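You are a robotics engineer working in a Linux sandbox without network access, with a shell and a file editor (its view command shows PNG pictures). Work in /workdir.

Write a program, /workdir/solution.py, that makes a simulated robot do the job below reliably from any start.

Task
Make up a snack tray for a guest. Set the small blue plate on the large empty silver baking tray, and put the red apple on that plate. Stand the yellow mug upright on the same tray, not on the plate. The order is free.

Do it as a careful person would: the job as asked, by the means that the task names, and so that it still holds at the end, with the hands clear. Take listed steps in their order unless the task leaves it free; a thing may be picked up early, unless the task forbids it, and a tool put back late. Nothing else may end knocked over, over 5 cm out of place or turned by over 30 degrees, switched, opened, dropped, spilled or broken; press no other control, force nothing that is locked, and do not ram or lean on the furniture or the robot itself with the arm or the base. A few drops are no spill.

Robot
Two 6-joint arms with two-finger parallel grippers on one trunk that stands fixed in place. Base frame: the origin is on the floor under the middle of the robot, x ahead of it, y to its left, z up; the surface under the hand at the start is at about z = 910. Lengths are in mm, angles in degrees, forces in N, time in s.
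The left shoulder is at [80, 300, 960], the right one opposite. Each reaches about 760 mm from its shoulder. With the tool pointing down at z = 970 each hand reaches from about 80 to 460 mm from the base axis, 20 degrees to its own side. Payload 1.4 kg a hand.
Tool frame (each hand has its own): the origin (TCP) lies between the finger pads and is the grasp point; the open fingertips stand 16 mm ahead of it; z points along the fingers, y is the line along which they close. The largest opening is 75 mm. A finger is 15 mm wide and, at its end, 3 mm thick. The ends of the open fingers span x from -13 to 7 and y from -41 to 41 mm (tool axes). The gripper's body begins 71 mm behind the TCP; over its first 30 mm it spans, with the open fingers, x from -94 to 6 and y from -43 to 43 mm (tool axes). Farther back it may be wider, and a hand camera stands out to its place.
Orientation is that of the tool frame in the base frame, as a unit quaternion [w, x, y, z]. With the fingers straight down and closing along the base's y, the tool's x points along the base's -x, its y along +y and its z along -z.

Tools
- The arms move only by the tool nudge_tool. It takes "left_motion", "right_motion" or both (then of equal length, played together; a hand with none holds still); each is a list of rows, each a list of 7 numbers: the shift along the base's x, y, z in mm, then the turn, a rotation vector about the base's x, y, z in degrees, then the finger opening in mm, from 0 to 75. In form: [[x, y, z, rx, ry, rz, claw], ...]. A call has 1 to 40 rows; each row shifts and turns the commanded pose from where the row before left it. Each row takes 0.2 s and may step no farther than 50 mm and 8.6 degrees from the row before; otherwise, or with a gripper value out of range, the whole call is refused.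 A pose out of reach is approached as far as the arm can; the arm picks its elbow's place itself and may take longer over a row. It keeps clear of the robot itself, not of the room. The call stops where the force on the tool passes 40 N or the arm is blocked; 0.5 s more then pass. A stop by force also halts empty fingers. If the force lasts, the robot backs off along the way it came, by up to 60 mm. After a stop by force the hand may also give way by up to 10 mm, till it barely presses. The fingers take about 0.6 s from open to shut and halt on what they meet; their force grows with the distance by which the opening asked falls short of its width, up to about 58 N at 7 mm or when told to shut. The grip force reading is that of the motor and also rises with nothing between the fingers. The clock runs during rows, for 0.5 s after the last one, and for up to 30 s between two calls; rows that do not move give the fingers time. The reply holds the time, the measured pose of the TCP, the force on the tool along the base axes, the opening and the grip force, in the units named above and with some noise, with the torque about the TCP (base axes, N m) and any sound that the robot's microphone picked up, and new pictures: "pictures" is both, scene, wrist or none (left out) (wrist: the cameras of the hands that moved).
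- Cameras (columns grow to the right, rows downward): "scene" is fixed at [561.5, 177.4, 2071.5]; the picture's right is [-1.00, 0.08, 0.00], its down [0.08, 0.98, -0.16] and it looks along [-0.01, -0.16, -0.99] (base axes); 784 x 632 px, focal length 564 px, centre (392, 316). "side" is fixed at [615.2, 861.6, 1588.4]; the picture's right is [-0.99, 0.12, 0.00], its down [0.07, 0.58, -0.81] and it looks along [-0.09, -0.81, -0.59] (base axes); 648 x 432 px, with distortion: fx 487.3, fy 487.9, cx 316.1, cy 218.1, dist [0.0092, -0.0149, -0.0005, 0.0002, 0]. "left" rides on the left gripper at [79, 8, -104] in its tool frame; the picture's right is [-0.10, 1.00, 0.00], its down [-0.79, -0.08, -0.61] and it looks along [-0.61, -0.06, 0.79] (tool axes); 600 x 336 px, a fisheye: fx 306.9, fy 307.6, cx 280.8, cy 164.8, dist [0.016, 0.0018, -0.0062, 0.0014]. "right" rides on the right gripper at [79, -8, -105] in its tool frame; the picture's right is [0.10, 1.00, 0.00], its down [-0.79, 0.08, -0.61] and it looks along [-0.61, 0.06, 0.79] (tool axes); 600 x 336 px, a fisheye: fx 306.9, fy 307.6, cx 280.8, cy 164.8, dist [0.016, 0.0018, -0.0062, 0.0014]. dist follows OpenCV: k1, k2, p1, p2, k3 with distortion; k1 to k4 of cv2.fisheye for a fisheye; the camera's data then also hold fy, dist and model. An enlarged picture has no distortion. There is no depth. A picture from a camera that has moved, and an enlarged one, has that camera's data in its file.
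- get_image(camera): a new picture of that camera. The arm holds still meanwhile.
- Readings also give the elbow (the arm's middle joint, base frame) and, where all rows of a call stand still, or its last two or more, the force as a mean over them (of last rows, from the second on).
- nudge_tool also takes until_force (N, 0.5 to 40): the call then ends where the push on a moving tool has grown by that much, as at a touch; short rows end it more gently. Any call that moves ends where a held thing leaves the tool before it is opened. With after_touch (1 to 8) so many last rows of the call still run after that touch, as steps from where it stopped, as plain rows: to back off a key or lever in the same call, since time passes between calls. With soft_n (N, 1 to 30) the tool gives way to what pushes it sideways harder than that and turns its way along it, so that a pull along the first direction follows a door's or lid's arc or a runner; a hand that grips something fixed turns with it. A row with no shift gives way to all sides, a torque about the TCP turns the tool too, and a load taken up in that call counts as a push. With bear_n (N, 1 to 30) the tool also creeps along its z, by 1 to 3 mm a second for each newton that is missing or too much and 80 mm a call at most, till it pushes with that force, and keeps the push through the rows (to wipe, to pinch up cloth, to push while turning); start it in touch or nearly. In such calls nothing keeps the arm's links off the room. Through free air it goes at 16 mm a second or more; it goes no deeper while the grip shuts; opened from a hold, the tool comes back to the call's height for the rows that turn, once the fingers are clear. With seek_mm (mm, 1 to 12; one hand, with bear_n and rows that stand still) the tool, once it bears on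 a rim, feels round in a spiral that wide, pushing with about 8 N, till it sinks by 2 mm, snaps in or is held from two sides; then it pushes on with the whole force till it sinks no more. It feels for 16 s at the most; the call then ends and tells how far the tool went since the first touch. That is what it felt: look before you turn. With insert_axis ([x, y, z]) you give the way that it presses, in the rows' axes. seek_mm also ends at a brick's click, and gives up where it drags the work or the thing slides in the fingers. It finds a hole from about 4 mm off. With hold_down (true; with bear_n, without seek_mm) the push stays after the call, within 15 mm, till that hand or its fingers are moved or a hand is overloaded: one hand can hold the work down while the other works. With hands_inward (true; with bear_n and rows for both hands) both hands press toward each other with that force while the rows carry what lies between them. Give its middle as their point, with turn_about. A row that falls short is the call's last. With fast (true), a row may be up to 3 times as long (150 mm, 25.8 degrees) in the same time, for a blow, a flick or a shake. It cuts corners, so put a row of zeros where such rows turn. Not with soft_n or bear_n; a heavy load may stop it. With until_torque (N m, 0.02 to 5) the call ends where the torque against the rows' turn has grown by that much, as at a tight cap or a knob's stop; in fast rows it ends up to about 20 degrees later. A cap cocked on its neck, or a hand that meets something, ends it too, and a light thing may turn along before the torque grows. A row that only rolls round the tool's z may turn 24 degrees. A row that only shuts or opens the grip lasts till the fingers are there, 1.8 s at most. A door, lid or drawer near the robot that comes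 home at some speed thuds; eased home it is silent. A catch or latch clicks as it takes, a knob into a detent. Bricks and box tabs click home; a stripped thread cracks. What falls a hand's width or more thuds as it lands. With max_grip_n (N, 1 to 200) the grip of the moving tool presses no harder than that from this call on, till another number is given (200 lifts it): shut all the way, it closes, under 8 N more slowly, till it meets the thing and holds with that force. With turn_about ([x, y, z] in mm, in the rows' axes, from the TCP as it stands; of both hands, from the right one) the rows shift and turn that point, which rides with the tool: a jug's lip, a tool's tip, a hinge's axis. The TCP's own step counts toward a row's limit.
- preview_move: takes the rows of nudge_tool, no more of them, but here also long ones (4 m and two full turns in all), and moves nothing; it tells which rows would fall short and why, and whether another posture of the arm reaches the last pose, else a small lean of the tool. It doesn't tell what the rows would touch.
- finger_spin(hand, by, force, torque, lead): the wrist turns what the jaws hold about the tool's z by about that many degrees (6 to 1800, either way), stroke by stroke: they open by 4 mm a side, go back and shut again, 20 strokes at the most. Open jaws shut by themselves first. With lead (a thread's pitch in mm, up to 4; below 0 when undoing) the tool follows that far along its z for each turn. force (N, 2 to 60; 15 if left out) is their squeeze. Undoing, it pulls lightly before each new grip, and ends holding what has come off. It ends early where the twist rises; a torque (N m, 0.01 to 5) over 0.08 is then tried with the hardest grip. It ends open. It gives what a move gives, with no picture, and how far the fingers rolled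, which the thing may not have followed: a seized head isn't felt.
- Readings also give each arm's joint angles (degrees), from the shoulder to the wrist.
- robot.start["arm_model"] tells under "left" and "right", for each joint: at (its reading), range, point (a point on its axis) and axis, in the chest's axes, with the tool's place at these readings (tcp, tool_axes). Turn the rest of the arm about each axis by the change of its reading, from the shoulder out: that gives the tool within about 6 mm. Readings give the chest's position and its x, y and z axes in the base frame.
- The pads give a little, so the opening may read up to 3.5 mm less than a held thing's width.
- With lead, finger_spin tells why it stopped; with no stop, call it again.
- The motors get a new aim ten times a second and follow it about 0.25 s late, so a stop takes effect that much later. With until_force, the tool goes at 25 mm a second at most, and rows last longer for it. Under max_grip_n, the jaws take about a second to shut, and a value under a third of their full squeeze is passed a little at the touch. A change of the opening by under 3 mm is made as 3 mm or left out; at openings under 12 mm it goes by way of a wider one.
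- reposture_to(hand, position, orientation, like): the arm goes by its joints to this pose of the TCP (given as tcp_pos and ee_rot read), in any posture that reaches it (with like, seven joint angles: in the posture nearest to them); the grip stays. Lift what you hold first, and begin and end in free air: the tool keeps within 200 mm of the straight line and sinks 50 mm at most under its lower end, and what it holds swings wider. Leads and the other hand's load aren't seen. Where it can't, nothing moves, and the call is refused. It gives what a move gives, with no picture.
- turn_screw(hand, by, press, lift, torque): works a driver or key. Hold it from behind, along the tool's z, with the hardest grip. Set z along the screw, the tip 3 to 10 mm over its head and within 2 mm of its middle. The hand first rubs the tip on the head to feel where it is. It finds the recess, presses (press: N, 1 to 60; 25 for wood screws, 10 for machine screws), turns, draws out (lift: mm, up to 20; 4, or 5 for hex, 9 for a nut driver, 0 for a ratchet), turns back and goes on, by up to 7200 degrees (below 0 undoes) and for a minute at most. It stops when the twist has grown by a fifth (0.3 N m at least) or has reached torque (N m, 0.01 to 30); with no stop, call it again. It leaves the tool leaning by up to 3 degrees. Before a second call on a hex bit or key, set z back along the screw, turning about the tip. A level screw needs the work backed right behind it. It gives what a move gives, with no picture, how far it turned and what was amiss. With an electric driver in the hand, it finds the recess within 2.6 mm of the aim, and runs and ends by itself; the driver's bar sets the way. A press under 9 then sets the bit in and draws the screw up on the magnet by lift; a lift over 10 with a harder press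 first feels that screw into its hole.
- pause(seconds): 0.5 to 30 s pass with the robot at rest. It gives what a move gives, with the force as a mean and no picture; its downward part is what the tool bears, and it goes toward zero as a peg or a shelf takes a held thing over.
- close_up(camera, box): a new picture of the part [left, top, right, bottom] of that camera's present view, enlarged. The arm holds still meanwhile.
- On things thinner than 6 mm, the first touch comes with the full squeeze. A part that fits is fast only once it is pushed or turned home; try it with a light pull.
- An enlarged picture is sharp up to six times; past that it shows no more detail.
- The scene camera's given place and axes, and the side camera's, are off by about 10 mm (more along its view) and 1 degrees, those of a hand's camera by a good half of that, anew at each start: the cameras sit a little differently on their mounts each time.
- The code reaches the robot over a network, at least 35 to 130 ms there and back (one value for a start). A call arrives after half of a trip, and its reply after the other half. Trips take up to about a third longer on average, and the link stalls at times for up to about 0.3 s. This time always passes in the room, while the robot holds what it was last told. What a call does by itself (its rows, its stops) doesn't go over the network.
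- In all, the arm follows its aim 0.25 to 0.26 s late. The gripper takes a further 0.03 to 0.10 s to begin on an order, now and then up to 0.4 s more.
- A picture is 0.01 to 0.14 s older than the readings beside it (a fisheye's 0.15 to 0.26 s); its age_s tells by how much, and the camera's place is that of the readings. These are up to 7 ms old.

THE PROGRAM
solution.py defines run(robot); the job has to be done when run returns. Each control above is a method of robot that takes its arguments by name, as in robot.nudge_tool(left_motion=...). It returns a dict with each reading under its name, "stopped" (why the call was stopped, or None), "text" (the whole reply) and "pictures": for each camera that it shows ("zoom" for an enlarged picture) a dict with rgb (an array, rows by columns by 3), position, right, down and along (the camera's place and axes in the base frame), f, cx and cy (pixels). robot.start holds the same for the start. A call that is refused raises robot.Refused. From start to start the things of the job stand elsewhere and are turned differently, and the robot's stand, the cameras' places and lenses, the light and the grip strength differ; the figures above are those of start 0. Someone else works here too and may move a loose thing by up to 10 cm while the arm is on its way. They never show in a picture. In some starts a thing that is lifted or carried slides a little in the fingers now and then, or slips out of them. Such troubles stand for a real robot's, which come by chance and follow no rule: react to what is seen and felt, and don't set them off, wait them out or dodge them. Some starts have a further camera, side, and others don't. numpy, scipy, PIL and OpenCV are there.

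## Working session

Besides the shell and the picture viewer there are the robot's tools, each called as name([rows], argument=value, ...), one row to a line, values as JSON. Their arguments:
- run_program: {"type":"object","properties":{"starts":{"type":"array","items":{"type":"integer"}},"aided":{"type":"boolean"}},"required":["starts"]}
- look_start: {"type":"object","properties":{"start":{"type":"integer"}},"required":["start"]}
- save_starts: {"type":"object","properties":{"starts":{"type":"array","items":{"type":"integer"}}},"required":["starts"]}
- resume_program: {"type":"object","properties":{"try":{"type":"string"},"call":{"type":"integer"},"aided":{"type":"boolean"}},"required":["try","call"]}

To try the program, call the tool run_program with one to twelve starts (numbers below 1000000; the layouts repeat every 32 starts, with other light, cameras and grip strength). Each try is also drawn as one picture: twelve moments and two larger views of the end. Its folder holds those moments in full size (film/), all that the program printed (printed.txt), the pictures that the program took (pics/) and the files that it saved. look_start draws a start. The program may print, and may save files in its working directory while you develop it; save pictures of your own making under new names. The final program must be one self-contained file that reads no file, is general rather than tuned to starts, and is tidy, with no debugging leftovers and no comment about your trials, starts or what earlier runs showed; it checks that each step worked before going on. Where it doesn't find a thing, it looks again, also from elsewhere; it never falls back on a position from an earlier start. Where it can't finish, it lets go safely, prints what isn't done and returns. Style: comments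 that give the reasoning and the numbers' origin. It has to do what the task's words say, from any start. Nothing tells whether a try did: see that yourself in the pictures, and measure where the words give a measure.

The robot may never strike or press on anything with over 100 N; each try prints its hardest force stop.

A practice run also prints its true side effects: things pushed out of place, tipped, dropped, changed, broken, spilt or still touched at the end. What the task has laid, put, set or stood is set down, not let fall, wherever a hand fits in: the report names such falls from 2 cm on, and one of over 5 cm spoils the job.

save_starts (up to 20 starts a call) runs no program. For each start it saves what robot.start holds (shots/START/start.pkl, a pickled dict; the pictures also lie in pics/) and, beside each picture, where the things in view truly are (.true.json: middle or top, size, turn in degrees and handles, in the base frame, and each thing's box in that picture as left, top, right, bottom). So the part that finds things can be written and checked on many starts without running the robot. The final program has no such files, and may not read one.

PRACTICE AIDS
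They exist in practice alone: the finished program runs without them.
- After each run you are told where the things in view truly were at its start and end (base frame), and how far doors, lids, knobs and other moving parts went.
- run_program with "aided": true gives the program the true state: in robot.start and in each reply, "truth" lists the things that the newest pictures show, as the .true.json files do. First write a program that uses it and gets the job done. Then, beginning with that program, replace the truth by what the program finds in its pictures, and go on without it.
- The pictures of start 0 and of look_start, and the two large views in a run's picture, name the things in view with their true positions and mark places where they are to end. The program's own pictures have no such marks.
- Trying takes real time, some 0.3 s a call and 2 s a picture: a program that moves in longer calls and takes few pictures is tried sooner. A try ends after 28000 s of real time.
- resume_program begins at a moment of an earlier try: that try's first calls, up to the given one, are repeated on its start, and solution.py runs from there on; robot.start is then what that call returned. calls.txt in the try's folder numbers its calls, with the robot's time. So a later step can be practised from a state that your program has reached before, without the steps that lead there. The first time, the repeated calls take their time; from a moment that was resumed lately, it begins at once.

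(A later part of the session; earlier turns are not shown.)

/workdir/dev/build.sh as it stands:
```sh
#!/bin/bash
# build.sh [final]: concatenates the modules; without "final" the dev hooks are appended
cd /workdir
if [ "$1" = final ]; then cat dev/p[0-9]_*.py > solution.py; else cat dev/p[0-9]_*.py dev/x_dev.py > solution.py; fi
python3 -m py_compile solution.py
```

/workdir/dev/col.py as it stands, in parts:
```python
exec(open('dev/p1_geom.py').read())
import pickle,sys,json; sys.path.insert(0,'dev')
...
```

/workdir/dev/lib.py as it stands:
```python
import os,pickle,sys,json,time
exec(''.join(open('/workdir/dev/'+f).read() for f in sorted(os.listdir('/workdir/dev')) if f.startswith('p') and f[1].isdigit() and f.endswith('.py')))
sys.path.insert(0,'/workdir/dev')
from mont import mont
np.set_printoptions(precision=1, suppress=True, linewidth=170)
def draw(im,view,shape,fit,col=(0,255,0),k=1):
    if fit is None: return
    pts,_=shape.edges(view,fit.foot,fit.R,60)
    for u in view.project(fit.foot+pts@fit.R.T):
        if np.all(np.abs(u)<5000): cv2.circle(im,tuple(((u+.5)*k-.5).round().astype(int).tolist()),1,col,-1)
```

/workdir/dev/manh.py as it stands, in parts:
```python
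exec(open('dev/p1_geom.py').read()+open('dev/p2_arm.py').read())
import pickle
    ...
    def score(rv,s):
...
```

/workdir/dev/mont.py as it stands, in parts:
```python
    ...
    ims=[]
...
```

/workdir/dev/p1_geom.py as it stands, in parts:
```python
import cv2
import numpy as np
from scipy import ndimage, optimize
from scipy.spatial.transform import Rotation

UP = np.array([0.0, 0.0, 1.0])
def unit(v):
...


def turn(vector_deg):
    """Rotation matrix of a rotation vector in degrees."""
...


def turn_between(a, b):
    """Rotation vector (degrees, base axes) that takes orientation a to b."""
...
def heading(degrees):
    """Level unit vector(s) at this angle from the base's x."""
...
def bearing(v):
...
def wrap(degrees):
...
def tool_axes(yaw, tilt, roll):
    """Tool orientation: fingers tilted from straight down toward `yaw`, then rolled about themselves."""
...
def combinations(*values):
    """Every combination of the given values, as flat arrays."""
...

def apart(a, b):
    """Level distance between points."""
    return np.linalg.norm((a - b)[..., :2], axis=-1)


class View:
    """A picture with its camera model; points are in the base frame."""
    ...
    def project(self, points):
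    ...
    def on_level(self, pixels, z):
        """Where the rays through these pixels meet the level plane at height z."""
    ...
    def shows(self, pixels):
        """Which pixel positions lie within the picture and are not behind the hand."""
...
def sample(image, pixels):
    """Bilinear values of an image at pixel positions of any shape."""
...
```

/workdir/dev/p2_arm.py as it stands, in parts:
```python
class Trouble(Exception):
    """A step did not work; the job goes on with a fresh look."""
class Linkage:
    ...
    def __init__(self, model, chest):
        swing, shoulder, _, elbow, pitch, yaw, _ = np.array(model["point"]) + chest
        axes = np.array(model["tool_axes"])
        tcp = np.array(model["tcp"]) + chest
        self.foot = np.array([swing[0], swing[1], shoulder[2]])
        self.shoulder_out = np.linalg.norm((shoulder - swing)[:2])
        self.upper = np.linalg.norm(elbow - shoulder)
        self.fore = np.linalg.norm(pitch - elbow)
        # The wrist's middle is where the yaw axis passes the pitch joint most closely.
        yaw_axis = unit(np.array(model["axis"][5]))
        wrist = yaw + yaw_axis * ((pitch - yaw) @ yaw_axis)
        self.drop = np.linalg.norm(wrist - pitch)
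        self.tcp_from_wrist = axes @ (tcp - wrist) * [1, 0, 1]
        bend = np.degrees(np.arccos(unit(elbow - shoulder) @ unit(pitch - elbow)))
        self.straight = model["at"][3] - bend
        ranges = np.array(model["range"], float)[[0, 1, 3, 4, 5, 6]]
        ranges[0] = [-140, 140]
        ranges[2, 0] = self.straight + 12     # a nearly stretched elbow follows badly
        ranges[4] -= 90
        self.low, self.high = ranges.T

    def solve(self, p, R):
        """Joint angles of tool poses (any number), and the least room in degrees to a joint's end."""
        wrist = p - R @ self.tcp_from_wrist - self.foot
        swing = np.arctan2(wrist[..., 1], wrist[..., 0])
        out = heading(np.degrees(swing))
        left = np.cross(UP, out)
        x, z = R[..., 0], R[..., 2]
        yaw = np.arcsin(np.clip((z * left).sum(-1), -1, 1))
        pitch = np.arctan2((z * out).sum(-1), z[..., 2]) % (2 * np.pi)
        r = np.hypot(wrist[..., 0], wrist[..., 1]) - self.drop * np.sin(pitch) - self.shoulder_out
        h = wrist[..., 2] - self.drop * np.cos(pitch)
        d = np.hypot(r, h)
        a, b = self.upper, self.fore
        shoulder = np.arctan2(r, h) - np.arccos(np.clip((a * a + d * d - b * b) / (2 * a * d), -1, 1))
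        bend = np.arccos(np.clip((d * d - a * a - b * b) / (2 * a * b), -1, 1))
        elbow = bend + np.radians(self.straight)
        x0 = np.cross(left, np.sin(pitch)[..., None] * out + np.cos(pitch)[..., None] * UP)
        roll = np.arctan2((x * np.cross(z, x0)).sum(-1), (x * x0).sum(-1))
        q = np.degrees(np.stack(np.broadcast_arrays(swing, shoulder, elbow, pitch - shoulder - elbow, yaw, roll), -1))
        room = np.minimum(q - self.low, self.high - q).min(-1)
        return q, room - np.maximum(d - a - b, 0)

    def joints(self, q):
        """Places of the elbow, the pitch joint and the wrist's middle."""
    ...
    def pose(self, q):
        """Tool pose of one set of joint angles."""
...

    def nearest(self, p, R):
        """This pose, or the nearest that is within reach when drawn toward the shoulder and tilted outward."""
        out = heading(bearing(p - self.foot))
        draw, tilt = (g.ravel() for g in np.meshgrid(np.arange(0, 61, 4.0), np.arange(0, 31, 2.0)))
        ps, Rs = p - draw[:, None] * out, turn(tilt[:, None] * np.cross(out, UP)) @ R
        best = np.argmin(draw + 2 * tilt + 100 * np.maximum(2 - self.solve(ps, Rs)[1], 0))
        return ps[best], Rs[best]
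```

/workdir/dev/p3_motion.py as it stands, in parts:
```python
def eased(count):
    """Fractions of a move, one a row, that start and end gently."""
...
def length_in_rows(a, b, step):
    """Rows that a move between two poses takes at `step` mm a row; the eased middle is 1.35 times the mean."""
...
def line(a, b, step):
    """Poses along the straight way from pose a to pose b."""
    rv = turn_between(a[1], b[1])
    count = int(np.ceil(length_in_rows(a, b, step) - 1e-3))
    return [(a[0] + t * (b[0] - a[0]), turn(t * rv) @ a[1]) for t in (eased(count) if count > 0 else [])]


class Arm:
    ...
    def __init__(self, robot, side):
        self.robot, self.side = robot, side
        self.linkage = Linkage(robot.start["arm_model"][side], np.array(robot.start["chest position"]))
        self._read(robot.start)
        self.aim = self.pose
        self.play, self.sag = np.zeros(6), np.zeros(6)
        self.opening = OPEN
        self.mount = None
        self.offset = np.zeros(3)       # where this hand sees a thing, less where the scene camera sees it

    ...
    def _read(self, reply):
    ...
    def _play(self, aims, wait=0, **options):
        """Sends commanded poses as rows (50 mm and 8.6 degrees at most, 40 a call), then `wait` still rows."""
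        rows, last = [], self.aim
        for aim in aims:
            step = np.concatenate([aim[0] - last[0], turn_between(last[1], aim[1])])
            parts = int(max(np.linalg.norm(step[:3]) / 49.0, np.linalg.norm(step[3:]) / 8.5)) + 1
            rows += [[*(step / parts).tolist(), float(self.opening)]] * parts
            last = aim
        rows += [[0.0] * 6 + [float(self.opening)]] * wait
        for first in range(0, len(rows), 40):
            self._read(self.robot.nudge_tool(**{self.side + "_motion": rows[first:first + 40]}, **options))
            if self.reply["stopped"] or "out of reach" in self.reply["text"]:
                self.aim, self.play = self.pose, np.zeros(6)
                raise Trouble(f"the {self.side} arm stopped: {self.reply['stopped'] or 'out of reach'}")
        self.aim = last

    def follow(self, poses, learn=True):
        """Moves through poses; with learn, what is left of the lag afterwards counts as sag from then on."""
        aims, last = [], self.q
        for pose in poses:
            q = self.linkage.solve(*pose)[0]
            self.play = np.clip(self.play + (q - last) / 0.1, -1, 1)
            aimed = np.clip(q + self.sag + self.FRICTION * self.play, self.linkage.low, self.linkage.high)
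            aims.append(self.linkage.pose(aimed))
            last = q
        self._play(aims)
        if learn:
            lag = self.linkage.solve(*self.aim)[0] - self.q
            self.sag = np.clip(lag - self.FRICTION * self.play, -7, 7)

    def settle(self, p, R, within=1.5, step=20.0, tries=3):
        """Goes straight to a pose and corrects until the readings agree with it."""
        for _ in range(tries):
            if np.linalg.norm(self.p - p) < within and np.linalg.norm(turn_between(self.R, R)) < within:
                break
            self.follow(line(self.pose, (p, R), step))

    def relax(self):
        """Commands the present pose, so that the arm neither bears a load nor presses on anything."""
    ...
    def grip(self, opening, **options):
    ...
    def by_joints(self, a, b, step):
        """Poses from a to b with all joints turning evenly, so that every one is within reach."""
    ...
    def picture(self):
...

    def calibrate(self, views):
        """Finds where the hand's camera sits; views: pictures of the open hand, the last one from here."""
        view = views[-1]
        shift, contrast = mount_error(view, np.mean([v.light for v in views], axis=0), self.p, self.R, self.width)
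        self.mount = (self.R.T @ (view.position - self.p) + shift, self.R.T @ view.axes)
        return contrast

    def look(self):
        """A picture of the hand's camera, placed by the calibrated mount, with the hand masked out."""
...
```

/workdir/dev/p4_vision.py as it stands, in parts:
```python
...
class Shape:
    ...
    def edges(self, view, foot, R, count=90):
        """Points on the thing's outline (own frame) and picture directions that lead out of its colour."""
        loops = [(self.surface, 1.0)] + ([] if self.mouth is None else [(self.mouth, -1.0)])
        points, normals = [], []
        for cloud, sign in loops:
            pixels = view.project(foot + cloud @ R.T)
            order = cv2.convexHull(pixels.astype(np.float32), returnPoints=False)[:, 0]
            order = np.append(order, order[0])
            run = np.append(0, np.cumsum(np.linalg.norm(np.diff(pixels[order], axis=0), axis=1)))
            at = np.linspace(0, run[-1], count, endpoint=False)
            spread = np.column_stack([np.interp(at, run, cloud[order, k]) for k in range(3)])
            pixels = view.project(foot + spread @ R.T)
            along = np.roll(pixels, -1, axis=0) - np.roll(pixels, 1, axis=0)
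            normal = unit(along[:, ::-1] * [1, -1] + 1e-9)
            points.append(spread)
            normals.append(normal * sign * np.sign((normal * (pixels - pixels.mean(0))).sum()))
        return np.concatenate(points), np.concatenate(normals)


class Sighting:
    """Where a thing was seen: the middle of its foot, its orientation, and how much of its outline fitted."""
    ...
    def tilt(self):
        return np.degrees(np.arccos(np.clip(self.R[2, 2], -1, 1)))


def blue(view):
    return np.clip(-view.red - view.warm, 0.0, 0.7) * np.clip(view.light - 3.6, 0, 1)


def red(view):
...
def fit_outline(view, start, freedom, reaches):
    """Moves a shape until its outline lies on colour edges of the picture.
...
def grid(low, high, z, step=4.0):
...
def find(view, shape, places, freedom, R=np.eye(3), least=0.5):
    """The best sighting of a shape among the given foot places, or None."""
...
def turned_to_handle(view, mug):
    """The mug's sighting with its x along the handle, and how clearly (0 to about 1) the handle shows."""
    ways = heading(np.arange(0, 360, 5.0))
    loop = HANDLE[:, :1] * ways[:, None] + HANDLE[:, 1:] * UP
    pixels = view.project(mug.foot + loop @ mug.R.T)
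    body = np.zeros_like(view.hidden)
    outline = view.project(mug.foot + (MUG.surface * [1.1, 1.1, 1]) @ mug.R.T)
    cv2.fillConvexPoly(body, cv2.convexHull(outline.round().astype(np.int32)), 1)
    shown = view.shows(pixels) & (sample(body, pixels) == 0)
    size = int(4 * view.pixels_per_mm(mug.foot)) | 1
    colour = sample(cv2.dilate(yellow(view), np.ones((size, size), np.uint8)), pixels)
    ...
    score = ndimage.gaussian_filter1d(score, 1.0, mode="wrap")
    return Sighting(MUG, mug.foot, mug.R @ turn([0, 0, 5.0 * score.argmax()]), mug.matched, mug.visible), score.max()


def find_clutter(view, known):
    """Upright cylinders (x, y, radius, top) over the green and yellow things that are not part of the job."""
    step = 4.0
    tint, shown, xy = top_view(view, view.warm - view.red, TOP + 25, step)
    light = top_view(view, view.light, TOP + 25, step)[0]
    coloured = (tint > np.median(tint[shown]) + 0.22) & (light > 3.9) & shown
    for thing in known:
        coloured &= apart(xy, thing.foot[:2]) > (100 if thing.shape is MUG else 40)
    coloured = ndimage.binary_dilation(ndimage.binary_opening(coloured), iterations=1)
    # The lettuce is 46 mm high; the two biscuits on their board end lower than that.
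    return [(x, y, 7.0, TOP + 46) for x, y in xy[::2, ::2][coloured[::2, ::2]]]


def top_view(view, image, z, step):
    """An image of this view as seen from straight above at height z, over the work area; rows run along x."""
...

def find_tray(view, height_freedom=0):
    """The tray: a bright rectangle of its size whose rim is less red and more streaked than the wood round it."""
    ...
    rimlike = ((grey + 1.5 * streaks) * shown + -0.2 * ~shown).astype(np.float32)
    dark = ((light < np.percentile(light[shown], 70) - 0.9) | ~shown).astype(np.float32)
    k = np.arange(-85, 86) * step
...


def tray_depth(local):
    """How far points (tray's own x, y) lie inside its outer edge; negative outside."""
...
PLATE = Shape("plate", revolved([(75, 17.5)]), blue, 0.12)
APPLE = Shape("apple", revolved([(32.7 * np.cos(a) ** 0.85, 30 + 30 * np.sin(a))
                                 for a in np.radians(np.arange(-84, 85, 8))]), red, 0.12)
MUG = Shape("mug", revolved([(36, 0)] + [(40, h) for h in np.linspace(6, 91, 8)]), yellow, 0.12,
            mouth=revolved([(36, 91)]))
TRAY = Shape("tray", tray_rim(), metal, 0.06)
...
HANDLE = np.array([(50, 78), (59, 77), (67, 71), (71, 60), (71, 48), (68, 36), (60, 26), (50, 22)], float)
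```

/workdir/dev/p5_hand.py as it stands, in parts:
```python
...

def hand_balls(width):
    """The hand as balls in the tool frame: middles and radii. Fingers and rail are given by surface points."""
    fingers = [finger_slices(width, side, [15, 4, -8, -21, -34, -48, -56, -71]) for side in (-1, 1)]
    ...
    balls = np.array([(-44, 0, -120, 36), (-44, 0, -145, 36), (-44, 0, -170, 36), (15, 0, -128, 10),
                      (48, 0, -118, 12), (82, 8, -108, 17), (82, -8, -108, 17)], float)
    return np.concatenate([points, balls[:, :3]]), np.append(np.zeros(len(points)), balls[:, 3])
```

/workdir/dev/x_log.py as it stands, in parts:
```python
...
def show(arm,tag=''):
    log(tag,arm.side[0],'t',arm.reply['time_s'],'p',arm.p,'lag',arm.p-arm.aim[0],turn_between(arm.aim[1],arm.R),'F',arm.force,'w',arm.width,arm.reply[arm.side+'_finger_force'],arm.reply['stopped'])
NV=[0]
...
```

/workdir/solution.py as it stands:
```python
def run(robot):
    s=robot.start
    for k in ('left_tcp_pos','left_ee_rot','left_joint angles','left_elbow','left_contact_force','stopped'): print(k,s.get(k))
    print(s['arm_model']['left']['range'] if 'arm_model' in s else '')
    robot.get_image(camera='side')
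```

View /workdir/view/a.png

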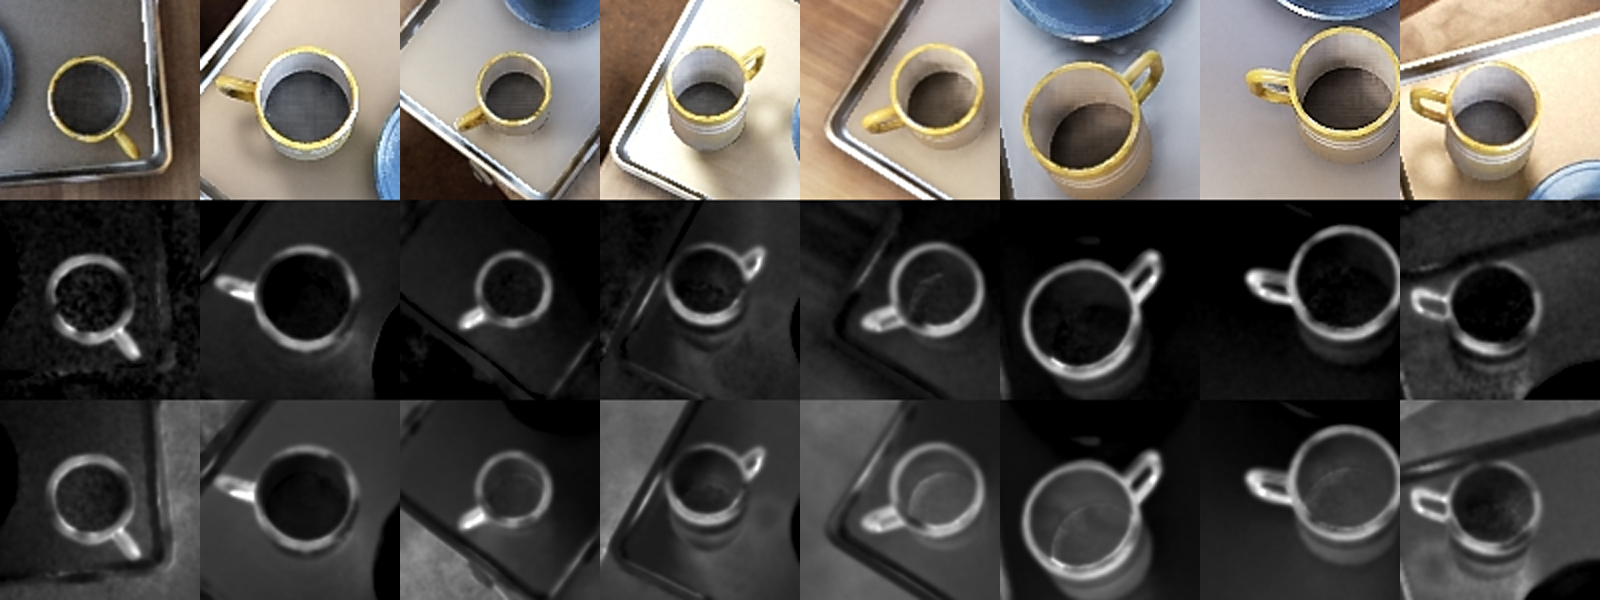

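```bash
cd /workdir; cp -r dev dev_v1; cat > dev/p0_const.py <<'E'
"""Makes up a snack tray: the blue plate on the baking tray, the apple on the plate, the mug beside it.

The scene camera gives the layout, to within a few centimetres. Each grasp is then steered by the hand's own
camera, which measures the thing against the fingers, so that the errors of the arm's readings drop out. Things
are carried low and in short stretches, with a look after each, and are set down by feel. After every attempt
the arm leaves the view and a new survey decides what is still to do; the same loop takes up a thing that was
moved or has slipped. Lengths are in mm and angles in degrees, in the base frame unless stated.
"""
import cv2
import numpy as np
from scipy import ndimage, optimize
from scipy.spatial.transform import Rotation

TOP = 910.0                                     # height of the worktop, from the robot's description
AREA = ((200.0, -750.0), (1000.0, 750.0))       # the part of it that the two arms can reach, with a margin
OPEN = 75.0                                     # the fingers' largest opening

# Measured sizes of the things.
TRAY_SIZE = (390.0, 270.0, 18.0)
TRAY_CORNER = 22.0      # radius of the tray's corners
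TRAY_WALL = 16.0        # from its outer edge to its flat floor
TRAY_FLOOR = 4.0        # height of that floor over the worktop
PLATE_FLOOR = 5.0       # height of the plate's flat middle over its foot
BOARD = 14.0            # thickness of the dark stone board
E
python3 - <<'E'
s=open('dev/p1_geom.py').read()
s=s.replace('''import cv2
import numpy as np
from scipy import ndimage, optimize
from scipy.spatial.transform import Rotation
''','')
s=s.replace('''def apart(a, b):''','''def between(a, b, t):
    """The pose a fraction t of the way from pose a to pose b."""
    return a[0] + t * (b[0] - a[0]), turn(t * turn_between(a[1], b[1])) @ a[1]


def apart(a, b):''')
open('dev/p1_geom.py','w').write(s)

s=open('dev/p2_arm.py').read()
s=s.replace('''        ranges[0] = [-140, 140]
        ranges[2, 0] = self.straight + 12     # a nearly stretched elbow follows badly
''','''        ranges[0] = [-140, 140]               # what the swing has both ways, whichever way its reading counts
        ranges[2, 0] = self.straight + 6      # the elbow must not pass through straight and fold downward
''')
s=s.replace('''        """Joint angles of tool poses (any number), and the least room in degrees to a joint's end."""''','''        """Joint angles of tool poses (any number), and their room: degrees to the nearest joint's end.

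        Near full stretch the elbow turns far for a millimetre, so there 2 mm of reach count as a degree.
        """''')
s=s.replace('''        room = np.minimum(q - self.low, self.high - q).min(-1)
        return q, room - np.maximum(d - a - b, 0)''','''        return q, np.minimum(np.minimum(q - self.low, self.high - q).min(-1), (a + b - 2 - d) / 2)''')
s=s[:s.index('    def nearest')]+'''    def nearest(self, p, R):
        """This pose, or the nearest within reach at the same height: drawn toward the shoulder and tilted outward."""
        if self.solve(p, R)[1] >= 1:
            return p, R
        out = heading(bearing(p - self.foot))
        draw, tilt = combinations(np.arange(0, 121, 2.0), np.arange(0, 41, 2.0))
        ps, Rs = p - draw[:, None] * out, turn(tilt[:, None] * np.cross(out, UP)) @ R
        # Tilting swings the camera down, and a load with it, so it counts for more than drawing back.
        best = np.argmin(draw + 6 * tilt + 200 * np.maximum(1 - self.solve(ps, Rs)[1], 0))
        return ps[best], Rs[best]
'''
open('dev/p2_arm.py','w').write(s)

s=open('dev/p3_motion.py').read()
s=s.replace('''    rv = turn_between(a[1], b[1])
    count = int(np.ceil(length_in_rows(a, b, step) - 1e-3))
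    return [(a[0] + t * (b[0] - a[0]), turn(t * rv) @ a[1]) for t in (eased(count) if count > 0 else [])]''','''    count = int(np.ceil(length_in_rows(a, b, step) - 1e-3))
    return [between(a, b, t) for t in eased(count)] if count > 0 else []''')
s=s.replace('''            self._read(self.robot.nudge_tool(**{self.side + "_motion": rows[first:first + 40]}, **options))
            if self.reply["stopped"] or "out of reach" in self.reply["text"]:
                self.aim, self.play = self.pose, np.zeros(6)
''','''            try:
                self._read(self.robot.nudge_tool(**{self.side + "_motion": rows[first:first + 40]}, **options))
            except self.robot.Refused as refusal:
                raise Trouble(f"a move of the {self.side} arm was refused: {refusal}")
            if self.reply["stopped"] or "out of reach" in self.reply["text"]:
                # After a stop the robot commands the measured pose.
                self.aim, self.play, self.sag = self.pose, np.zeros(6), np.zeros(6)
''')
s=s.replace('''            q = self.linkage.solve(*pose)[0]
            self.play =''','''            q = self.linkage.solve(*self.linkage.nearest(*pose))[0]
            self.play =''')
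s=s.replace('''        """Goes straight to a pose and corrects until the readings agree with it."""
''','''        """Goes straight to a pose and corrects until the readings agree with it."""
        p, R = self.linkage.nearest(p, R)
''')
s=s.replace('''        self.opening = OPEN
''','''        self.opening = OPEN
        self.sign = 1 if side == "left" else -1
''')
open('dev/p3_motion.py','w').write(s)

s=open('dev/p4_vision.py').read()
s=s.replace('''        return np.concatenate(points), np.concatenate(normals)

''','''        points, normals = np.concatenate(points), np.concatenate(normals)
        if self.mouth is not None and unit(view.position - foot) @ R[:, 2] > 0.75 and view.model != "fisheye":
            # Seen steeply from afar, a glossy side only mirrors what it stands on; the rim keeps its colour.
            rim = points[:, 2] > self.mouth[0, 2] - 5
            return points[rim], normals[rim]
        return points, normals

''')
s=s.replace('''    # The lettuce is 46 mm high; the two biscuits on their board end lower than that.
    return [(x, y, 7.0, TOP + 46) for x, y in xy[::2, ::2][coloured[::2, ::2]]]''','''    # The green lettuce is 46 mm high; the two yellow biscuits on their board end at 32.
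    patches, count = ndimage.label(coloured)
    green = np.append(False, ndimage.mean(redness, patches, np.arange(1, count + 1)) < 0)[patches]
    rows = np.dstack([xy, np.full(green.shape, 6.0), TOP + np.where(green, 46, 32)])
    return rows[::2, ::2][coloured[::2, ::2]]''')
s=s.replace('''    light = top_view(view, view.light, TOP + 25, step)[0]
    coloured =''','''    light, redness = (top_view(view, image, TOP + 25, step)[0] for image in (view.light, view.red))
    coloured =''')
open('dev/p4_vision.py','w').write(s)

s=open('dev/p5_hand.py').read()
s=s.replace('''def hand_balls(width):
    """The hand as balls in the tool frame: middles and radii. Fingers and rail are given by surface points."""''','''def hide_load(view, thing):
    """Marks a held thing in the picture of the hand's camera."""
    outline = view.project(thing.foot + (1.12 * (thing.shape.surface - thing.shape.middle) + thing.shape.middle) @ thing.R.T)
    cv2.fillConvexPoly(view.hidden, cv2.convexHull(outline.round().astype(np.int32)), 1)


def hand_balls(width, sign):
    """A hand (sign: 1 left, -1 right) as balls in the tool frame: middles and radii; surface points have none."""''')
s=s.replace("(82, 8, -108, 17), (82, -8, -108, 17)]","(82, 8 * sign, -108, 17)]")
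open('dev/p5_hand.py','w').write(s)
E
cat dev/t_scene.py
```

```text
exec(open('dev/lib.py').read())
ims=[];lab=[]
for s in sorted(int(x) for x in os.listdir('shots')):
    if not os.path.exists(f'shots/{s}/start.pkl'): continue
    d=pickle.load(open(f'shots/{s}/start.pkl','rb'))
    cam=sys.argv[1]
    th={t['name']:t for t in json.load(open(f'shots/{s}/pics/000_{cam}.true.json'))['things']}
    v=View(d['pictures'][cam]); t0=time.time()
    im=v.rgb[...,::-1].copy(); o=f'{s}'
    f=find_tray(v); draw(im,v,TRAY,f); t1=time.time()
    e0=f.foot[:2]-th['baking tray']['centre'][:2]
    o+=f" tray {e0} z{f.foot[2]-910:.0f} {wrap(2*(bearing(f.R[:,0])-th['baking tray']['yaw']))/2:.1f} m{f.matched:.2f} s{f.score:.2f}"
    for sh,n,z in ((PLATE,'small plate',924),(APPLE,'eating apple',910),(MUG,'mug',910)):
        f=find(v,sh,grid(*AREA,z),[10,10,0,0,0,0],least=0.2); draw(im,v,sh,f)
        if f is None or n not in th: o+=f' | {sh.name} None'; continue
        c=np.array(th[n]['centre'][:2])
        if n=='mug': c=c-18*heading(th[n]['yaw'])[:2]
        o+=f' | {sh.name} {f.foot[:2]-c-e0} m{f.matched:.2f}'
    print(o,f'{t1-t0:.1f} {time.time()-t1:.1f}')
    cv2.imwrite(f'view/sc_{s}.png',im)
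```

```bash
cd /workdir; cat > dev/p6_plan.py <<'E'


# The opening on the way to a thing and from it: the plate's leaves its lower finger clear of the surface, the
# mug's leaves 17 mm to either side of its wall.
OPENINGS = {PLATE: 20.0, MUG: 40.0, APPLE: OPEN}
# Openings that mean a hold: the 5 to 7 mm of the crockery and the apple's 64 to 67, less what the pads give.
HELD_WIDTHS = {PLATE: (1.5, 12.0), MUG: (1.5, 16.0), APPLE: (50.0, 72.0)}
# Distances before the grasp at which the hand looks; at the last one the fingertips are just short of the thing.
LOOKS = {PLATE: (85, 40, 22), MUG: (80, 42), APPLE: (85, 48, 22)}
# Room left under a carried thing: about as much as it can sink in the grip before it leaves the fingers.
# With the tray's 18 mm rim that keeps it under the 50 mm from which a fall does harm.
HEADROOM = {PLATE: 22.0, MUG: 28.0, APPLE: 18.0}
STRETCH = 130.0     # a load is looked at again after this far at most
# (radius, height) rings of each thing's lower side; the first is the ring it stands on.
UNDERSIDES = {PLATE: [(45, 0), (60, 8), (75, 16)], APPLE: [(12, 0), (26, 10), (33, 28)], MUG: [(37, 0), (40, 45)]}


class Table:
    """What stands on the worktop, as one camera sees it."""

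    def __init__(self, tray, things, clutter=(), floor=TOP):
        self.tray, self.things, self.clutter, self.floor = tray, things, np.reshape(clutter, (-1, 4)), floor

    def shifted(self, offset):
        return Table(self.tray.shifted(offset), {s: t.shifted(offset) for s, t in self.things.items()},
                     self.clutter + [offset[0], offset[1], 0, offset[2]], self.floor + offset[2])

    def without(self, shape):
        return Table(self.tray, {s: t for s, t in self.things.items() if s is not shape}, self.clutter, self.floor)

    def depth(self, points):
        """How far points lie inside the tray's outer edge."""
        return tray_depth((points - self.tray.foot) @ self.tray.R)

    def cylinders(self):
        """Upright cylinders (x, y, radius, top) that hold everything but the tray."""
        rows = [(*t.foot[:2], s.radius, t.foot[2] + s.surface[:, 2].max()) for s, t in self.things.items()]
        if MUG in self.things:
            mug = self.things[MUG]
            rows += [(*(mug.foot + r * mug.R[:, 0])[:2], 10.0, mug.foot[2] + HANDLE[0, 1] + 6) for r in (52, 67)]
        return np.concatenate([np.reshape(rows, (-1, 4)), self.clutter])

    def gap(self, points, slack=0.0):
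        """Distance from each point to the nearest thing, the tray's rim or the worktop (taken `slack` lower)."""

        def to_block(beside, above):
            return np.hypot(np.maximum(beside, 0), np.maximum(above, 0)) + np.minimum(np.maximum(beside, above), 0)

        flat = points.reshape(-1, 3)
        depth, height = self.depth(flat), flat[:, 2] - self.floor
        gap = np.minimum(to_block(np.maximum(-depth, depth - TRAY_WALL), height - TRAY_SIZE[2]), height + slack)
        if PLATE in self.things:        # a dish, so that fingers may reach into it
            plate = self.things[PLATE].foot
            out = apart(flat, plate)
            top = plate[2] + np.interp(out, [UNDERSIDES[PLATE][0][0], PLATE.radius], [PLATE_FLOOR, 19])
            gap = np.minimum(gap, to_block(out - PLATE.radius, flat[:, 2] - top))
        for x, y, radius, top in self.without(PLATE).cylinders():
            near = np.flatnonzero((flat[:, 2] < top + 100) & (np.abs(flat[:, 1] - y) < radius + 100))
            beside = np.hypot(flat[near, 0] - x, flat[near, 1] - y) - radius
            gap[near] = np.minimum(gap[near], to_block(beside, flat[near, 2] - top))
        return gap.reshape(points.shape[:-1])


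class Load:
    """A thing in the hand: its foot and orientation in the tool frame."""

    def __init__(self, thing, p, R):
        self.shape, self.foot, self.axes = thing.shape, R.T @ (thing.foot - p), R.T @ thing.R

    def at(self, p, R):
        return Sighting(self.shape, p + R @ self.foot, R @ self.axes)

    def underside(self):
        """Points (tool frame) that would touch first when it is carried."""
        ring = heading(np.arange(0, 360, 20.0))
        points = np.concatenate([r * ring + h * UP for r, h in UNDERSIDES[self.shape]])
        if self.shape is MUG:
            points = np.concatenate([points, [(r + 5, 0, h - 5) for r, h in HANDLE[3:]]])
        return self.foot + points @ self.axes.T


def shortfall(value, wanted):
    """Cost of having less than a wanted margin: 0 with all of it, 1 with none, steeply more below none."""
    return (np.maximum(wanted - value, 0) / wanted) ** 2 + 2.0 * np.maximum(-value, 0)


def clearance(arm, p, R, width, table, slack=0.0):
    """For each tool pose, the least distance from the hand and arm to anything on the worktop."""
    middles, radii = hand_balls(width, arm.sign)
    hand = p[:, None] + middles @ R.transpose(0, 2, 1)
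    elbow, pitch, _ = arm.linkage.joints(arm.linkage.solve(p, R)[0])
    # The elbow's housing stands 65 mm out from its axis; the forearm tapers from it to 40.
    forearm = elbow[:, None] + np.linspace(0, 1, 7)[:, None] * (pitch - elbow)[:, None]
    return np.minimum((table.gap(hand, slack) - radii).min(1),
                      (table.gap(forearm) - [65, 50, 40, 40, 40, 40, 40]).min(1))


def cheapest(arm, shape, p, R, way, cost, table, wanted, keep):
    """Adds to each pose's cost its want of reach and of clearance, there and along `way`; sorts by the sum.

    The room of 14 degrees or 28 mm is for what a closer look may still change. Only the `keep` best poses by
    reach are tested for clearance. At the plate one fingertip has to come within 2 mm of the surface.
    """
    stations = [p + t * way for t in (0.0, 0.33, 0.66, 1.0)]
    cost = cost + 2 * shortfall(arm.linkage.solve(p, R)[1], 14) + shortfall(arm.linkage.solve(stations[-1], R)[1], 6)
    order = np.argsort(cost)[:keep]
    slack = 12.0 if shape is PLATE else 0.0
    gap = np.min([clearance(arm, s[order], R[order], OPENINGS[shape], table, slack) for s in stations], axis=0)
    cost = cost[order] + 3 * shortfall(gap, wanted)
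    return order[np.argsort(cost)], np.sort(cost)


class Grasp:
    """A way to take a thing: the tool's pose and way back out, relative to the thing's foot and upright."""

    def __init__(self, offset, R, way, cost):
        self.offset, self.R, self.way, self.cost = offset, R, way, cost

    def pose(self, thing, back=0.0):
        """Tool pose `back` mm before the grasp. A thing that stands flat shows the hand which way is truly up."""
        return thing.foot + thing.lean @ (self.offset + back * self.way), thing.lean @ self.R


def way_out(shape, R):
    """Direction in which the hand leaves a thing: back along the fingers, from the mug's rim more upward."""
    return unit(UP - R[..., 2]) if shape is MUG else -R[..., 2]


def grasps(arm, thing, table):
    """Ways to take a thing, the best first; of those that hold it alike only the best."""
    ahead = bearing(thing.foot - arm.linkage.foot)
    shape = thing.shape
    if shape is PLATE:
        # The rim is a cone that slopes by 30 degrees: one finger goes under it at that slope, 18 mm deep and
        # 5 mm below it. The pads' middle is 5 mm off the TCP, and a rim that is held off its middle rolls.
        yaw, tilt, roll = combinations(ahead + np.arange(-70, 71, 7.0), [60.0], [-90.0, 90.0])
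        R = tool_axes(yaw, tilt, roll)
        across = R[..., 1] * np.sign(R[:, 2:, 1])
        offset = -75 * heading(yaw) + 17 * UP + 3 * R[..., 2] + (OPENINGS[PLATE] / 2 - 5) * across + 5 * R[..., 0]
        # The camera is best on the robot's inner side, where nothing tall stands.
        cost, kind = ((yaw - ahead) / 70) ** 2 + 0.3 * (R[:, 1, 0] * arm.sign > 0), roll
    elif shape is MUG:
        # The mug is wider than the fingers open, so they pinch its wall where it runs along their tilt, with the
        # tips 24 mm below the rim. The inner finger's edges then meet the rim evenly on both sides.
        yaw, tilt, side = combinations(ahead + np.arange(-70, 71, 10.0), np.arange(10, 59, 4.0), [-1.0, 1.0])
        R = tool_axes(yaw, tilt, 0 * yaw)
        middle = 24 * (np.tan(np.radians(45 - tilt)) - np.tan(np.radians(tilt))) / 2
        offset = 38 * heading(yaw + 90 * side) + (92 - 24) * UP - 0.7 * middle[:, None] * heading(yaw) - 15 * R[..., 2]
        from_handle = np.abs(wrap(yaw + 90 * side - bearing(thing.R[:, 0])))
        cost = ((yaw - ahead) / 100) ** 2 + ((tilt - 20) / 30) ** 2 + shortfall(from_handle - 35, 40)
        kind = 2 * tilt + side
    else:
        # The apple is 64 to 67 mm wide and the fingers open 75: the pads go round its middle. At full stretch the
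        # fingertips, 15 mm ahead of the TCP, do; a roll then swings the camera out from under the hand.
        yaw, tilt, roll, short = combinations(ahead + np.arange(-60, 61, 10.0), np.arange(22, 71, 3.0),
                                              np.arange(-40, 41, 10.0), [-3.0, 5.0, 12.0])
        R = tool_axes(yaw, tilt, roll)
        offset = 31 * UP + np.interp(short, [-3, 12], [6, -3])[:, None] * R[..., 0] - short[:, None] * R[..., 2]
        cost = ((yaw - ahead) / 120) ** 2 + ((tilt - 25) / 80) ** 2 + (roll / 90) ** 2 + ((short + 3) / 14) ** 2
        kind = tilt
    way = way_out(shape, R)
    # Up to 7 degrees, a lean is the error of the arm's readings, which the worktop shares.
    lean = thing.lean if thing.tilt > 7 else np.eye(3)
    order, cost = cheapest(arm, shape, thing.foot + offset @ lean.T, lean @ R, LOOKS[shape][0] * way, cost,
                           table.without(shape), 14, keep=2000)
    firsts = np.sort(np.unique(kind[order], return_index=True)[1])
    return [Grasp(offset[order[k]], R[order[k]], way[order[k]], cost[k]) for k in firsts]


def tray_spots(table, least_depth):
    """Places on the tray's floor, 10 mm apart, at least so far inside its outer edge."""
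    x, y = combinations(np.arange(-190, 191, 10.0), np.arange(-130, 131, 10.0))
    spots = table.tray.foot + np.column_stack([x, y, np.full(x.size, TRAY_FLOOR)]) @ table.tray.R.T
    return spots[table.depth(spots) >= least_depth]


def mug_spot_cost(table, spots, plates, shoulder, apple_follows):
    """Cost of the mug at each spot (columns) with the plate at each of its places (rows).

    It should have 30 mm to the plate and to the tray's wall, twice what the aim may be off. Beyond 470 mm from
    the shoulder the hand can't stay steep enough for a firm pinch.
    """
    beside = apart(spots, plates[:, None]) - PLATE.radius - MUG.radius
    cost = (2 * shortfall(beside - 6, 30) + 2 * shortfall(table.depth(spots) - TRAY_WALL - MUG.radius - 4, 26)
            + (np.maximum(apart(spots, shoulder) - 470, 0) / 150) ** 2)
    if apple_follows:
        # The hand that brings the apple lies low over the 220 mm behind it, on the way and most of all at the plate.
        hindrance = 0
        for t in (0.0, 0.25, 0.5):
            apples = (plates + t * (table.things[APPLE].foot - plates))[:, None]
            toward = unit((shoulder - apples) * [1, 1, 0])
            along = np.clip(((spots - apples) * toward).sum(-1), 0, 220)
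            aside = apart(spots, apples + along[..., None] * toward)
            hindrance = np.maximum(hindrance, (1 - t) * (np.maximum(110 - aside, 0) / 110) ** 2)
        cost = cost + hindrance * (1 + (apart(plates, shoulder) / 600) ** 6)[:, None]
    return cost


def spots_for(shape, table, shoulder, apple_follows):
    """Places where a thing may be set down, and their costs; shoulder: that of the arm for the mug and apple."""
    if shape is APPLE:
        # The plate's floor is flat for 45 mm round its middle, so the apple may stand a little toward the arm.
        plate = table.things[PLATE].foot
        off = np.array([0.0, 8.0, 16.0])
        return plate + PLATE_FLOOR * UP + off[:, None] * unit((shoulder - plate) * [1, 1, 0]), (off / 22) ** 2
    mug_spots = tray_spots(table, TRAY_WALL + MUG.radius + 6)
    if shape is MUG:
        plate = table.things[PLATE].foot if PLATE in table.things else table.tray.foot
        spots, cost = mug_spots, mug_spot_cost(table, mug_spots, plate[None], shoulder, apple_follows)[0]
    else:
        # The plate has to leave a good spot for the mug, and to lie where the apple can easily be brought.
        spots = tray_spots(table, PLATE.radius + 14)
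        cost = (1.5 * shortfall(table.depth(spots) - PLATE.radius - 10, 30)
                + (np.maximum(apart(spots, shoulder) - 560, 0) / 100) ** 2
                + mug_spot_cost(table, mug_spots, spots, shoulder, apple_follows).min(1))
    for x, y, radius, _ in table.without(shape).without(PLATE).cylinders():
        cost = cost + 2 * shortfall(apart(spots, np.array([x, y, 0])) - radius - shape.radius - 5, 20)
    best = np.argsort(cost)[:40]
    return spots[best], cost[best]


def placing(arm, load, spots, spot_cost, table, last=None):
    """The best tool pose at which the load stands on one of the spots, and its cost; last: the pose chosen before."""
    shape = load.shape
    # The tool's orientation with the load upright and the fingers pointing along the base's x.
    upright = load.axes.T
    upright = turn([0, 0, -bearing(upright[:, 2])]) @ upright
    # Leaning the load (its far side down) lifts the hand off the tray's rim; it rocks flat as it is let go.
    # The mug would only tip from about 40 degrees on, and the apple can't leave the dish.
    leans, banks, tolerated = {PLATE: ([0.0, 3, 6, 9, 12], [0.0], 14), MUG: ([-12.0, -6, 0, 6, 12], [0.0], 6),
                               APPLE: (np.arange(-18, 25, 6.0), np.arange(-24, 25, 12.0), 18)}[shape]
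    spot, swing, lean, bank = combinations(np.arange(len(spots)), np.arange(-70, 71, 7.0), leans, banks)
    yaw = bearing((spots[spot] - arm.linkage.foot).T) + swing
    R = turn(yaw[:, None] * UP) @ turn(np.column_stack([bank, lean, 0 * lean])) @ upright
    slant = np.hypot(lean, bank)
    p = spots[spot] + UNDERSIDES[shape][0][0] * np.sin(np.radians(slant))[:, None] * UP - R @ load.foot
    cost = spot_cost[spot] + (swing / 110) ** 2 + (slant / tolerated) ** 2
    if last is not None:        # small changes of the picture shouldn't send the hand to and fro
        cost = cost + np.minimum(apart(p, last[0]) / 100 + np.linalg.norm(R - last[1], axis=(1, 2)) / 2, 0.6)
    if shape is MUG:
        handle = spots[spot] + (HANDLE[:, 0].max() + 5) * R @ load.axes[:, 0]
        cost = cost + shortfall(table.depth(handle) + 15, 35)
        for x, y, radius, _ in table.cylinders():
            cost = cost + shortfall(apart(handle, np.array([x, y, 0])) - radius - 5, 20)
    order, cost = cheapest(arm, shape, p, R, 50 * way_out(shape, R), cost, table, 8 if shape is PLATE else 14, keep=600)
    return (p[order[0]], R[order[0]]), cost[0]


def at_level(arm, pose, z):
    return arm.linkage.nearest(np.append(pose[0][:2], z), pose[1])


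def route(arm, goal, table):
    """The lowest way of an empty hand to a pose that clears the things on the worktop: up, across and down."""
    best = (-np.inf, None)
    for level in min(arm.p[2], goal[0][2]) + np.arange(0, 200, 10.0):
        a, b = (at_level(arm, pose, max(level, pose[0][2])) for pose in (arm.pose, goal))
        path = line(arm.pose, a, 35) + arm.by_joints(a, b, 45) + line(b, goal, 30)
        p, R = (np.array(x) for x in zip(arm.pose, *path))
        # The 28 mm cover the cameras' error and the arm's straying; near its ends a way can't be clearer than they are.
        spare = clearance(arm, p, R, max(arm.width, arm.opening), table) - 28
        excused = np.minimum(*(min(spare[k], 0) - 2 + 0.25 * np.linalg.norm(p - p[k], axis=1) for k in (0, -1)))
        worst = (spare - np.minimum(excused, 0)).min()
        if worst >= 0:
            return path
        if worst > best[0] + 1:
            best = (worst, path)
    return best[1]


def stretch(arm, load, goal, table):
    """The next part of a load's way to over `goal`, as low as it can be: poses, and whether it is the last part.

    It runs straight, so that the load stays upright, but bends aside where that saves lifting it over something.
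    """
    parts = np.ceil(max(apart(arm.p, goal[0]), 1.0) / STRETCH)
    p, R = between(arm.pose, goal, 1 / parts)
    options = []
    for aside in (0.0,) if parts == 1 else (0.0, -25.0, 25.0, -50.0, 50.0):
        end = (arm.p + turn(aside * UP) @ (p - arm.p), R)
        for level in goal[0][2] + np.arange(16, 170, 4.0):
            a, b = at_level(arm, arm.pose, level), at_level(arm, end, level)
            across = [a] + line(a, b, 22)
            ps, Rs = (np.array(x) for x in zip(*across))
            # 10 mm to all sides, and the rest of the headroom below.
            sunk = ps[:, None] + load.underside() @ Rs.transpose(0, 2, 1) - (HEADROOM[load.shape] - 10) * UP
            if table.gap(sunk).min() >= 10 and clearance(arm, ps, Rs, arm.width, table).min() >= 14:
                break
        options.append((max(level - goal[0][2], 45) + 0.5 * apart(b[0], goal[0]), line(arm.pose, a, 16) + across))
        if level - goal[0][2] <= 50 and aside == 0:
            break
    return min(options, key=lambda option: option[0])[1], parts == 1
E
python3 - <<'E'
s=open('/workdir/dev/p4_vision.py').read()
s=s.replace('''        return np.degrees(np.arccos(np.clip(self.R[2, 2], -1, 1)))
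''','''        return np.degrees(np.arccos(np.clip(self.R[2, 2], -1, 1)))

    @property
    def lean(self):
        """The turn that takes the upright to the thing's own axis."""
        return turn(np.degrees(np.cross(UP, self.R[:, 2])))
''')
open('/workdir/dev/p4_vision.py','w').write(s)
E
cat > dev/p7_job.py <<'E'


FLAT = [10, 10, 0, 0, 0, 0]     # freedom of a thing that stands on a known level


def identify(view, shape, table, least=0.5):
    """Finds a thing anywhere on the worktop and stands it on what bears it: worktop, board, tray or plate."""
    thing = find(view, shape, grid(*AREA, TOP), FLAT, least=least)
    if thing is None:
        return None
    z = TOP
    round_it = view.project(thing.foot + (shape.radius + 12) * heading(np.arange(0, 360, 15.0)))
    if shape is APPLE and PLATE in table.things and apart(thing.foot, table.things[PLATE].foot) < 60:
        z = table.things[PLATE].foot[2] + PLATE_FLOOR
    elif table.depth(thing.foot) > 0:
        z += TRAY_FLOOR
    elif is_dark(view, np.median(sample(view.light, round_it))):
        z += BOARD
    thing = fit_outline(view, Sighting(shape, view.on_level(view.project(thing.foot), z), thing.R), FLAT, (4, 3))
    return turned_to_handle(view, thing) if shape is MUG else thing


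def locate(view, expected, within, lean):
    """The thing as a hand's camera sees it, up to `within` mm and about `lean` degrees from as expected, or None."""
    shape = expected.shape
    lean = 0 if shape is APPLE else lean
    if within <= 30:
        seen = fit_outline(view, expected, [8, 8, 8, lean, lean, 0], (8, 5, 4, 3, 3))
        if seen.matched >= 0.6 and seen.visible >= 0.3:
            return seen
    places = [grid(expected.foot - within, expected.foot + within, expected.foot[2] + dz) for dz in (-24, -12, 0, 12)]
    return find(view, shape, np.concatenate(places), [12, 12, 12, lean, lean, 0], expected.R)


class Job:
    def __init__(self, robot):
        self.robot = robot
        self.left, self.right = Arm(robot, "left"), Arm(robot, "right")
        self.rises = {}             # by how much each fixed camera stands higher than stated
        self.table = None           # as the scene camera sees it
        self.mug_first = False

    # ---- Looking

    def overview(self, camera="scene"):
        """A picture of a fixed camera. The tray's known size tells once how high that camera really is."""
        view = View(self.robot.get_image(camera=camera)["pictures"][camera])
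        if camera not in self.rises:
            tray = find_tray(view, 6)
            if tray is not None:
                self.rises[camera] = TOP - tray.foot[2]
        view.position[2] += self.rises.get(camera, 0.0)
        return view

    def views(self):
        """Pictures of the worktop from ever more places; swinging an arm also uncovers what it may have hidden."""
        yield self.overview()
        if "side" in self.robot.start["pictures"]:
            yield self.overview("side")
        for arm in (self.left, self.right):
            for swing in (0, -30, 60):
                self.park(arm, swing)
                yield self.overview()
                view = arm.look()
                view.position -= arm.offset
                yield view
            self.park(arm)

    def survey(self):
        """Finds the tray and the three things afresh; what one picture doesn't show is sought in the next."""
        table = None
        for view in self.views():
            tray = None if view.model == "fisheye" else find_tray(view)
            if table is None and tray is not None:
                table, first = Table(tray, {}), view
            elif tray is not None:
                view.position += table.tray.foot - tray.foot        # the cameras are to agree on the tray
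            if table is None:
                continue
            for shape in (PLATE, MUG, APPLE):
                if shape not in table.things:
                    thing = identify(view, shape, table, 0.5 if view is first else 0.7)
                    if thing is not None:
                        table.things[shape] = thing
            if len(table.things) == 3:
                break
        if table is None:
            raise Trouble("the tray is not to be seen")
        self.table = Table(table.tray, table.things, find_clutter(first, table.things))
        for arm in (self.left, self.right):
            self.park(arm)

    def refresh(self, held=None):
        """Notes what has been moved, with an arm in the way: what is hidden is taken to stand where it stood."""
        view, table = self.overview(), self.table
        tray = find_tray(view)
        # A part that is hidden shifts a fit by a few millimetres, so only more than 12 count as a move.
        if tray is not None and table.depth(tray.foot + TRAY.surface @ tray.R.T).min() < -12:
            if tray.matched > fit_outline(view, table.tray, [2, 2, 0, 0, 0, 0.5], (4,)).matched + 0.1:
                table.tray = tray
        for shape, old in table.without(held).things.items():
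            thing = identify(view, shape, table, 0.75)
            if thing is not None and 12 < apart(thing.foot, old.foot) < 160:
                table.things[shape] = thing
        return view

    def seen_by(self, arm):
        return self.table.shifted(arm.offset)

    def agrees(self, arm, seen):
        """Takes a hand's sighting as the measure of that arm's offset, unless the thing must have been moved.

        The scene camera and an arm may be 60 mm apart at first; from place to place that changes by half as much.
        """
        offset = seen.foot - self.table.things[seen.shape].foot
        if apart(offset, arm.offset) > (30 if arm.offset.any() else 60):
            return False
        arm.offset = offset
        return True

    def missing(self):
        """The things that are not yet where they belong; each must be clear of any rim by a few millimetres."""
        if self.table is None:
            return [PLATE, APPLE, MUG]
        plate, apple, mug = (self.table.things.get(shape) for shape in (PLATE, APPLE, MUG))
        done = {
            PLATE: plate is not None and self.table.depth(plate.foot) > PLATE.radius + 7,
            APPLE: apple is not None and plate is not None and apart(apple.foot, plate.foot) < 45,
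            # The mug is only recognised by its round, open mouth, so one that is found stands upright.
            MUG: mug is not None and self.table.depth(mug.foot) > MUG.radius + TRAY_WALL - 3
            and (plate is None or apart(mug.foot, plate.foot) > PLATE.radius + MUG.radius + 2),
        }
        return [shape for shape, ok in done.items() if not ok]

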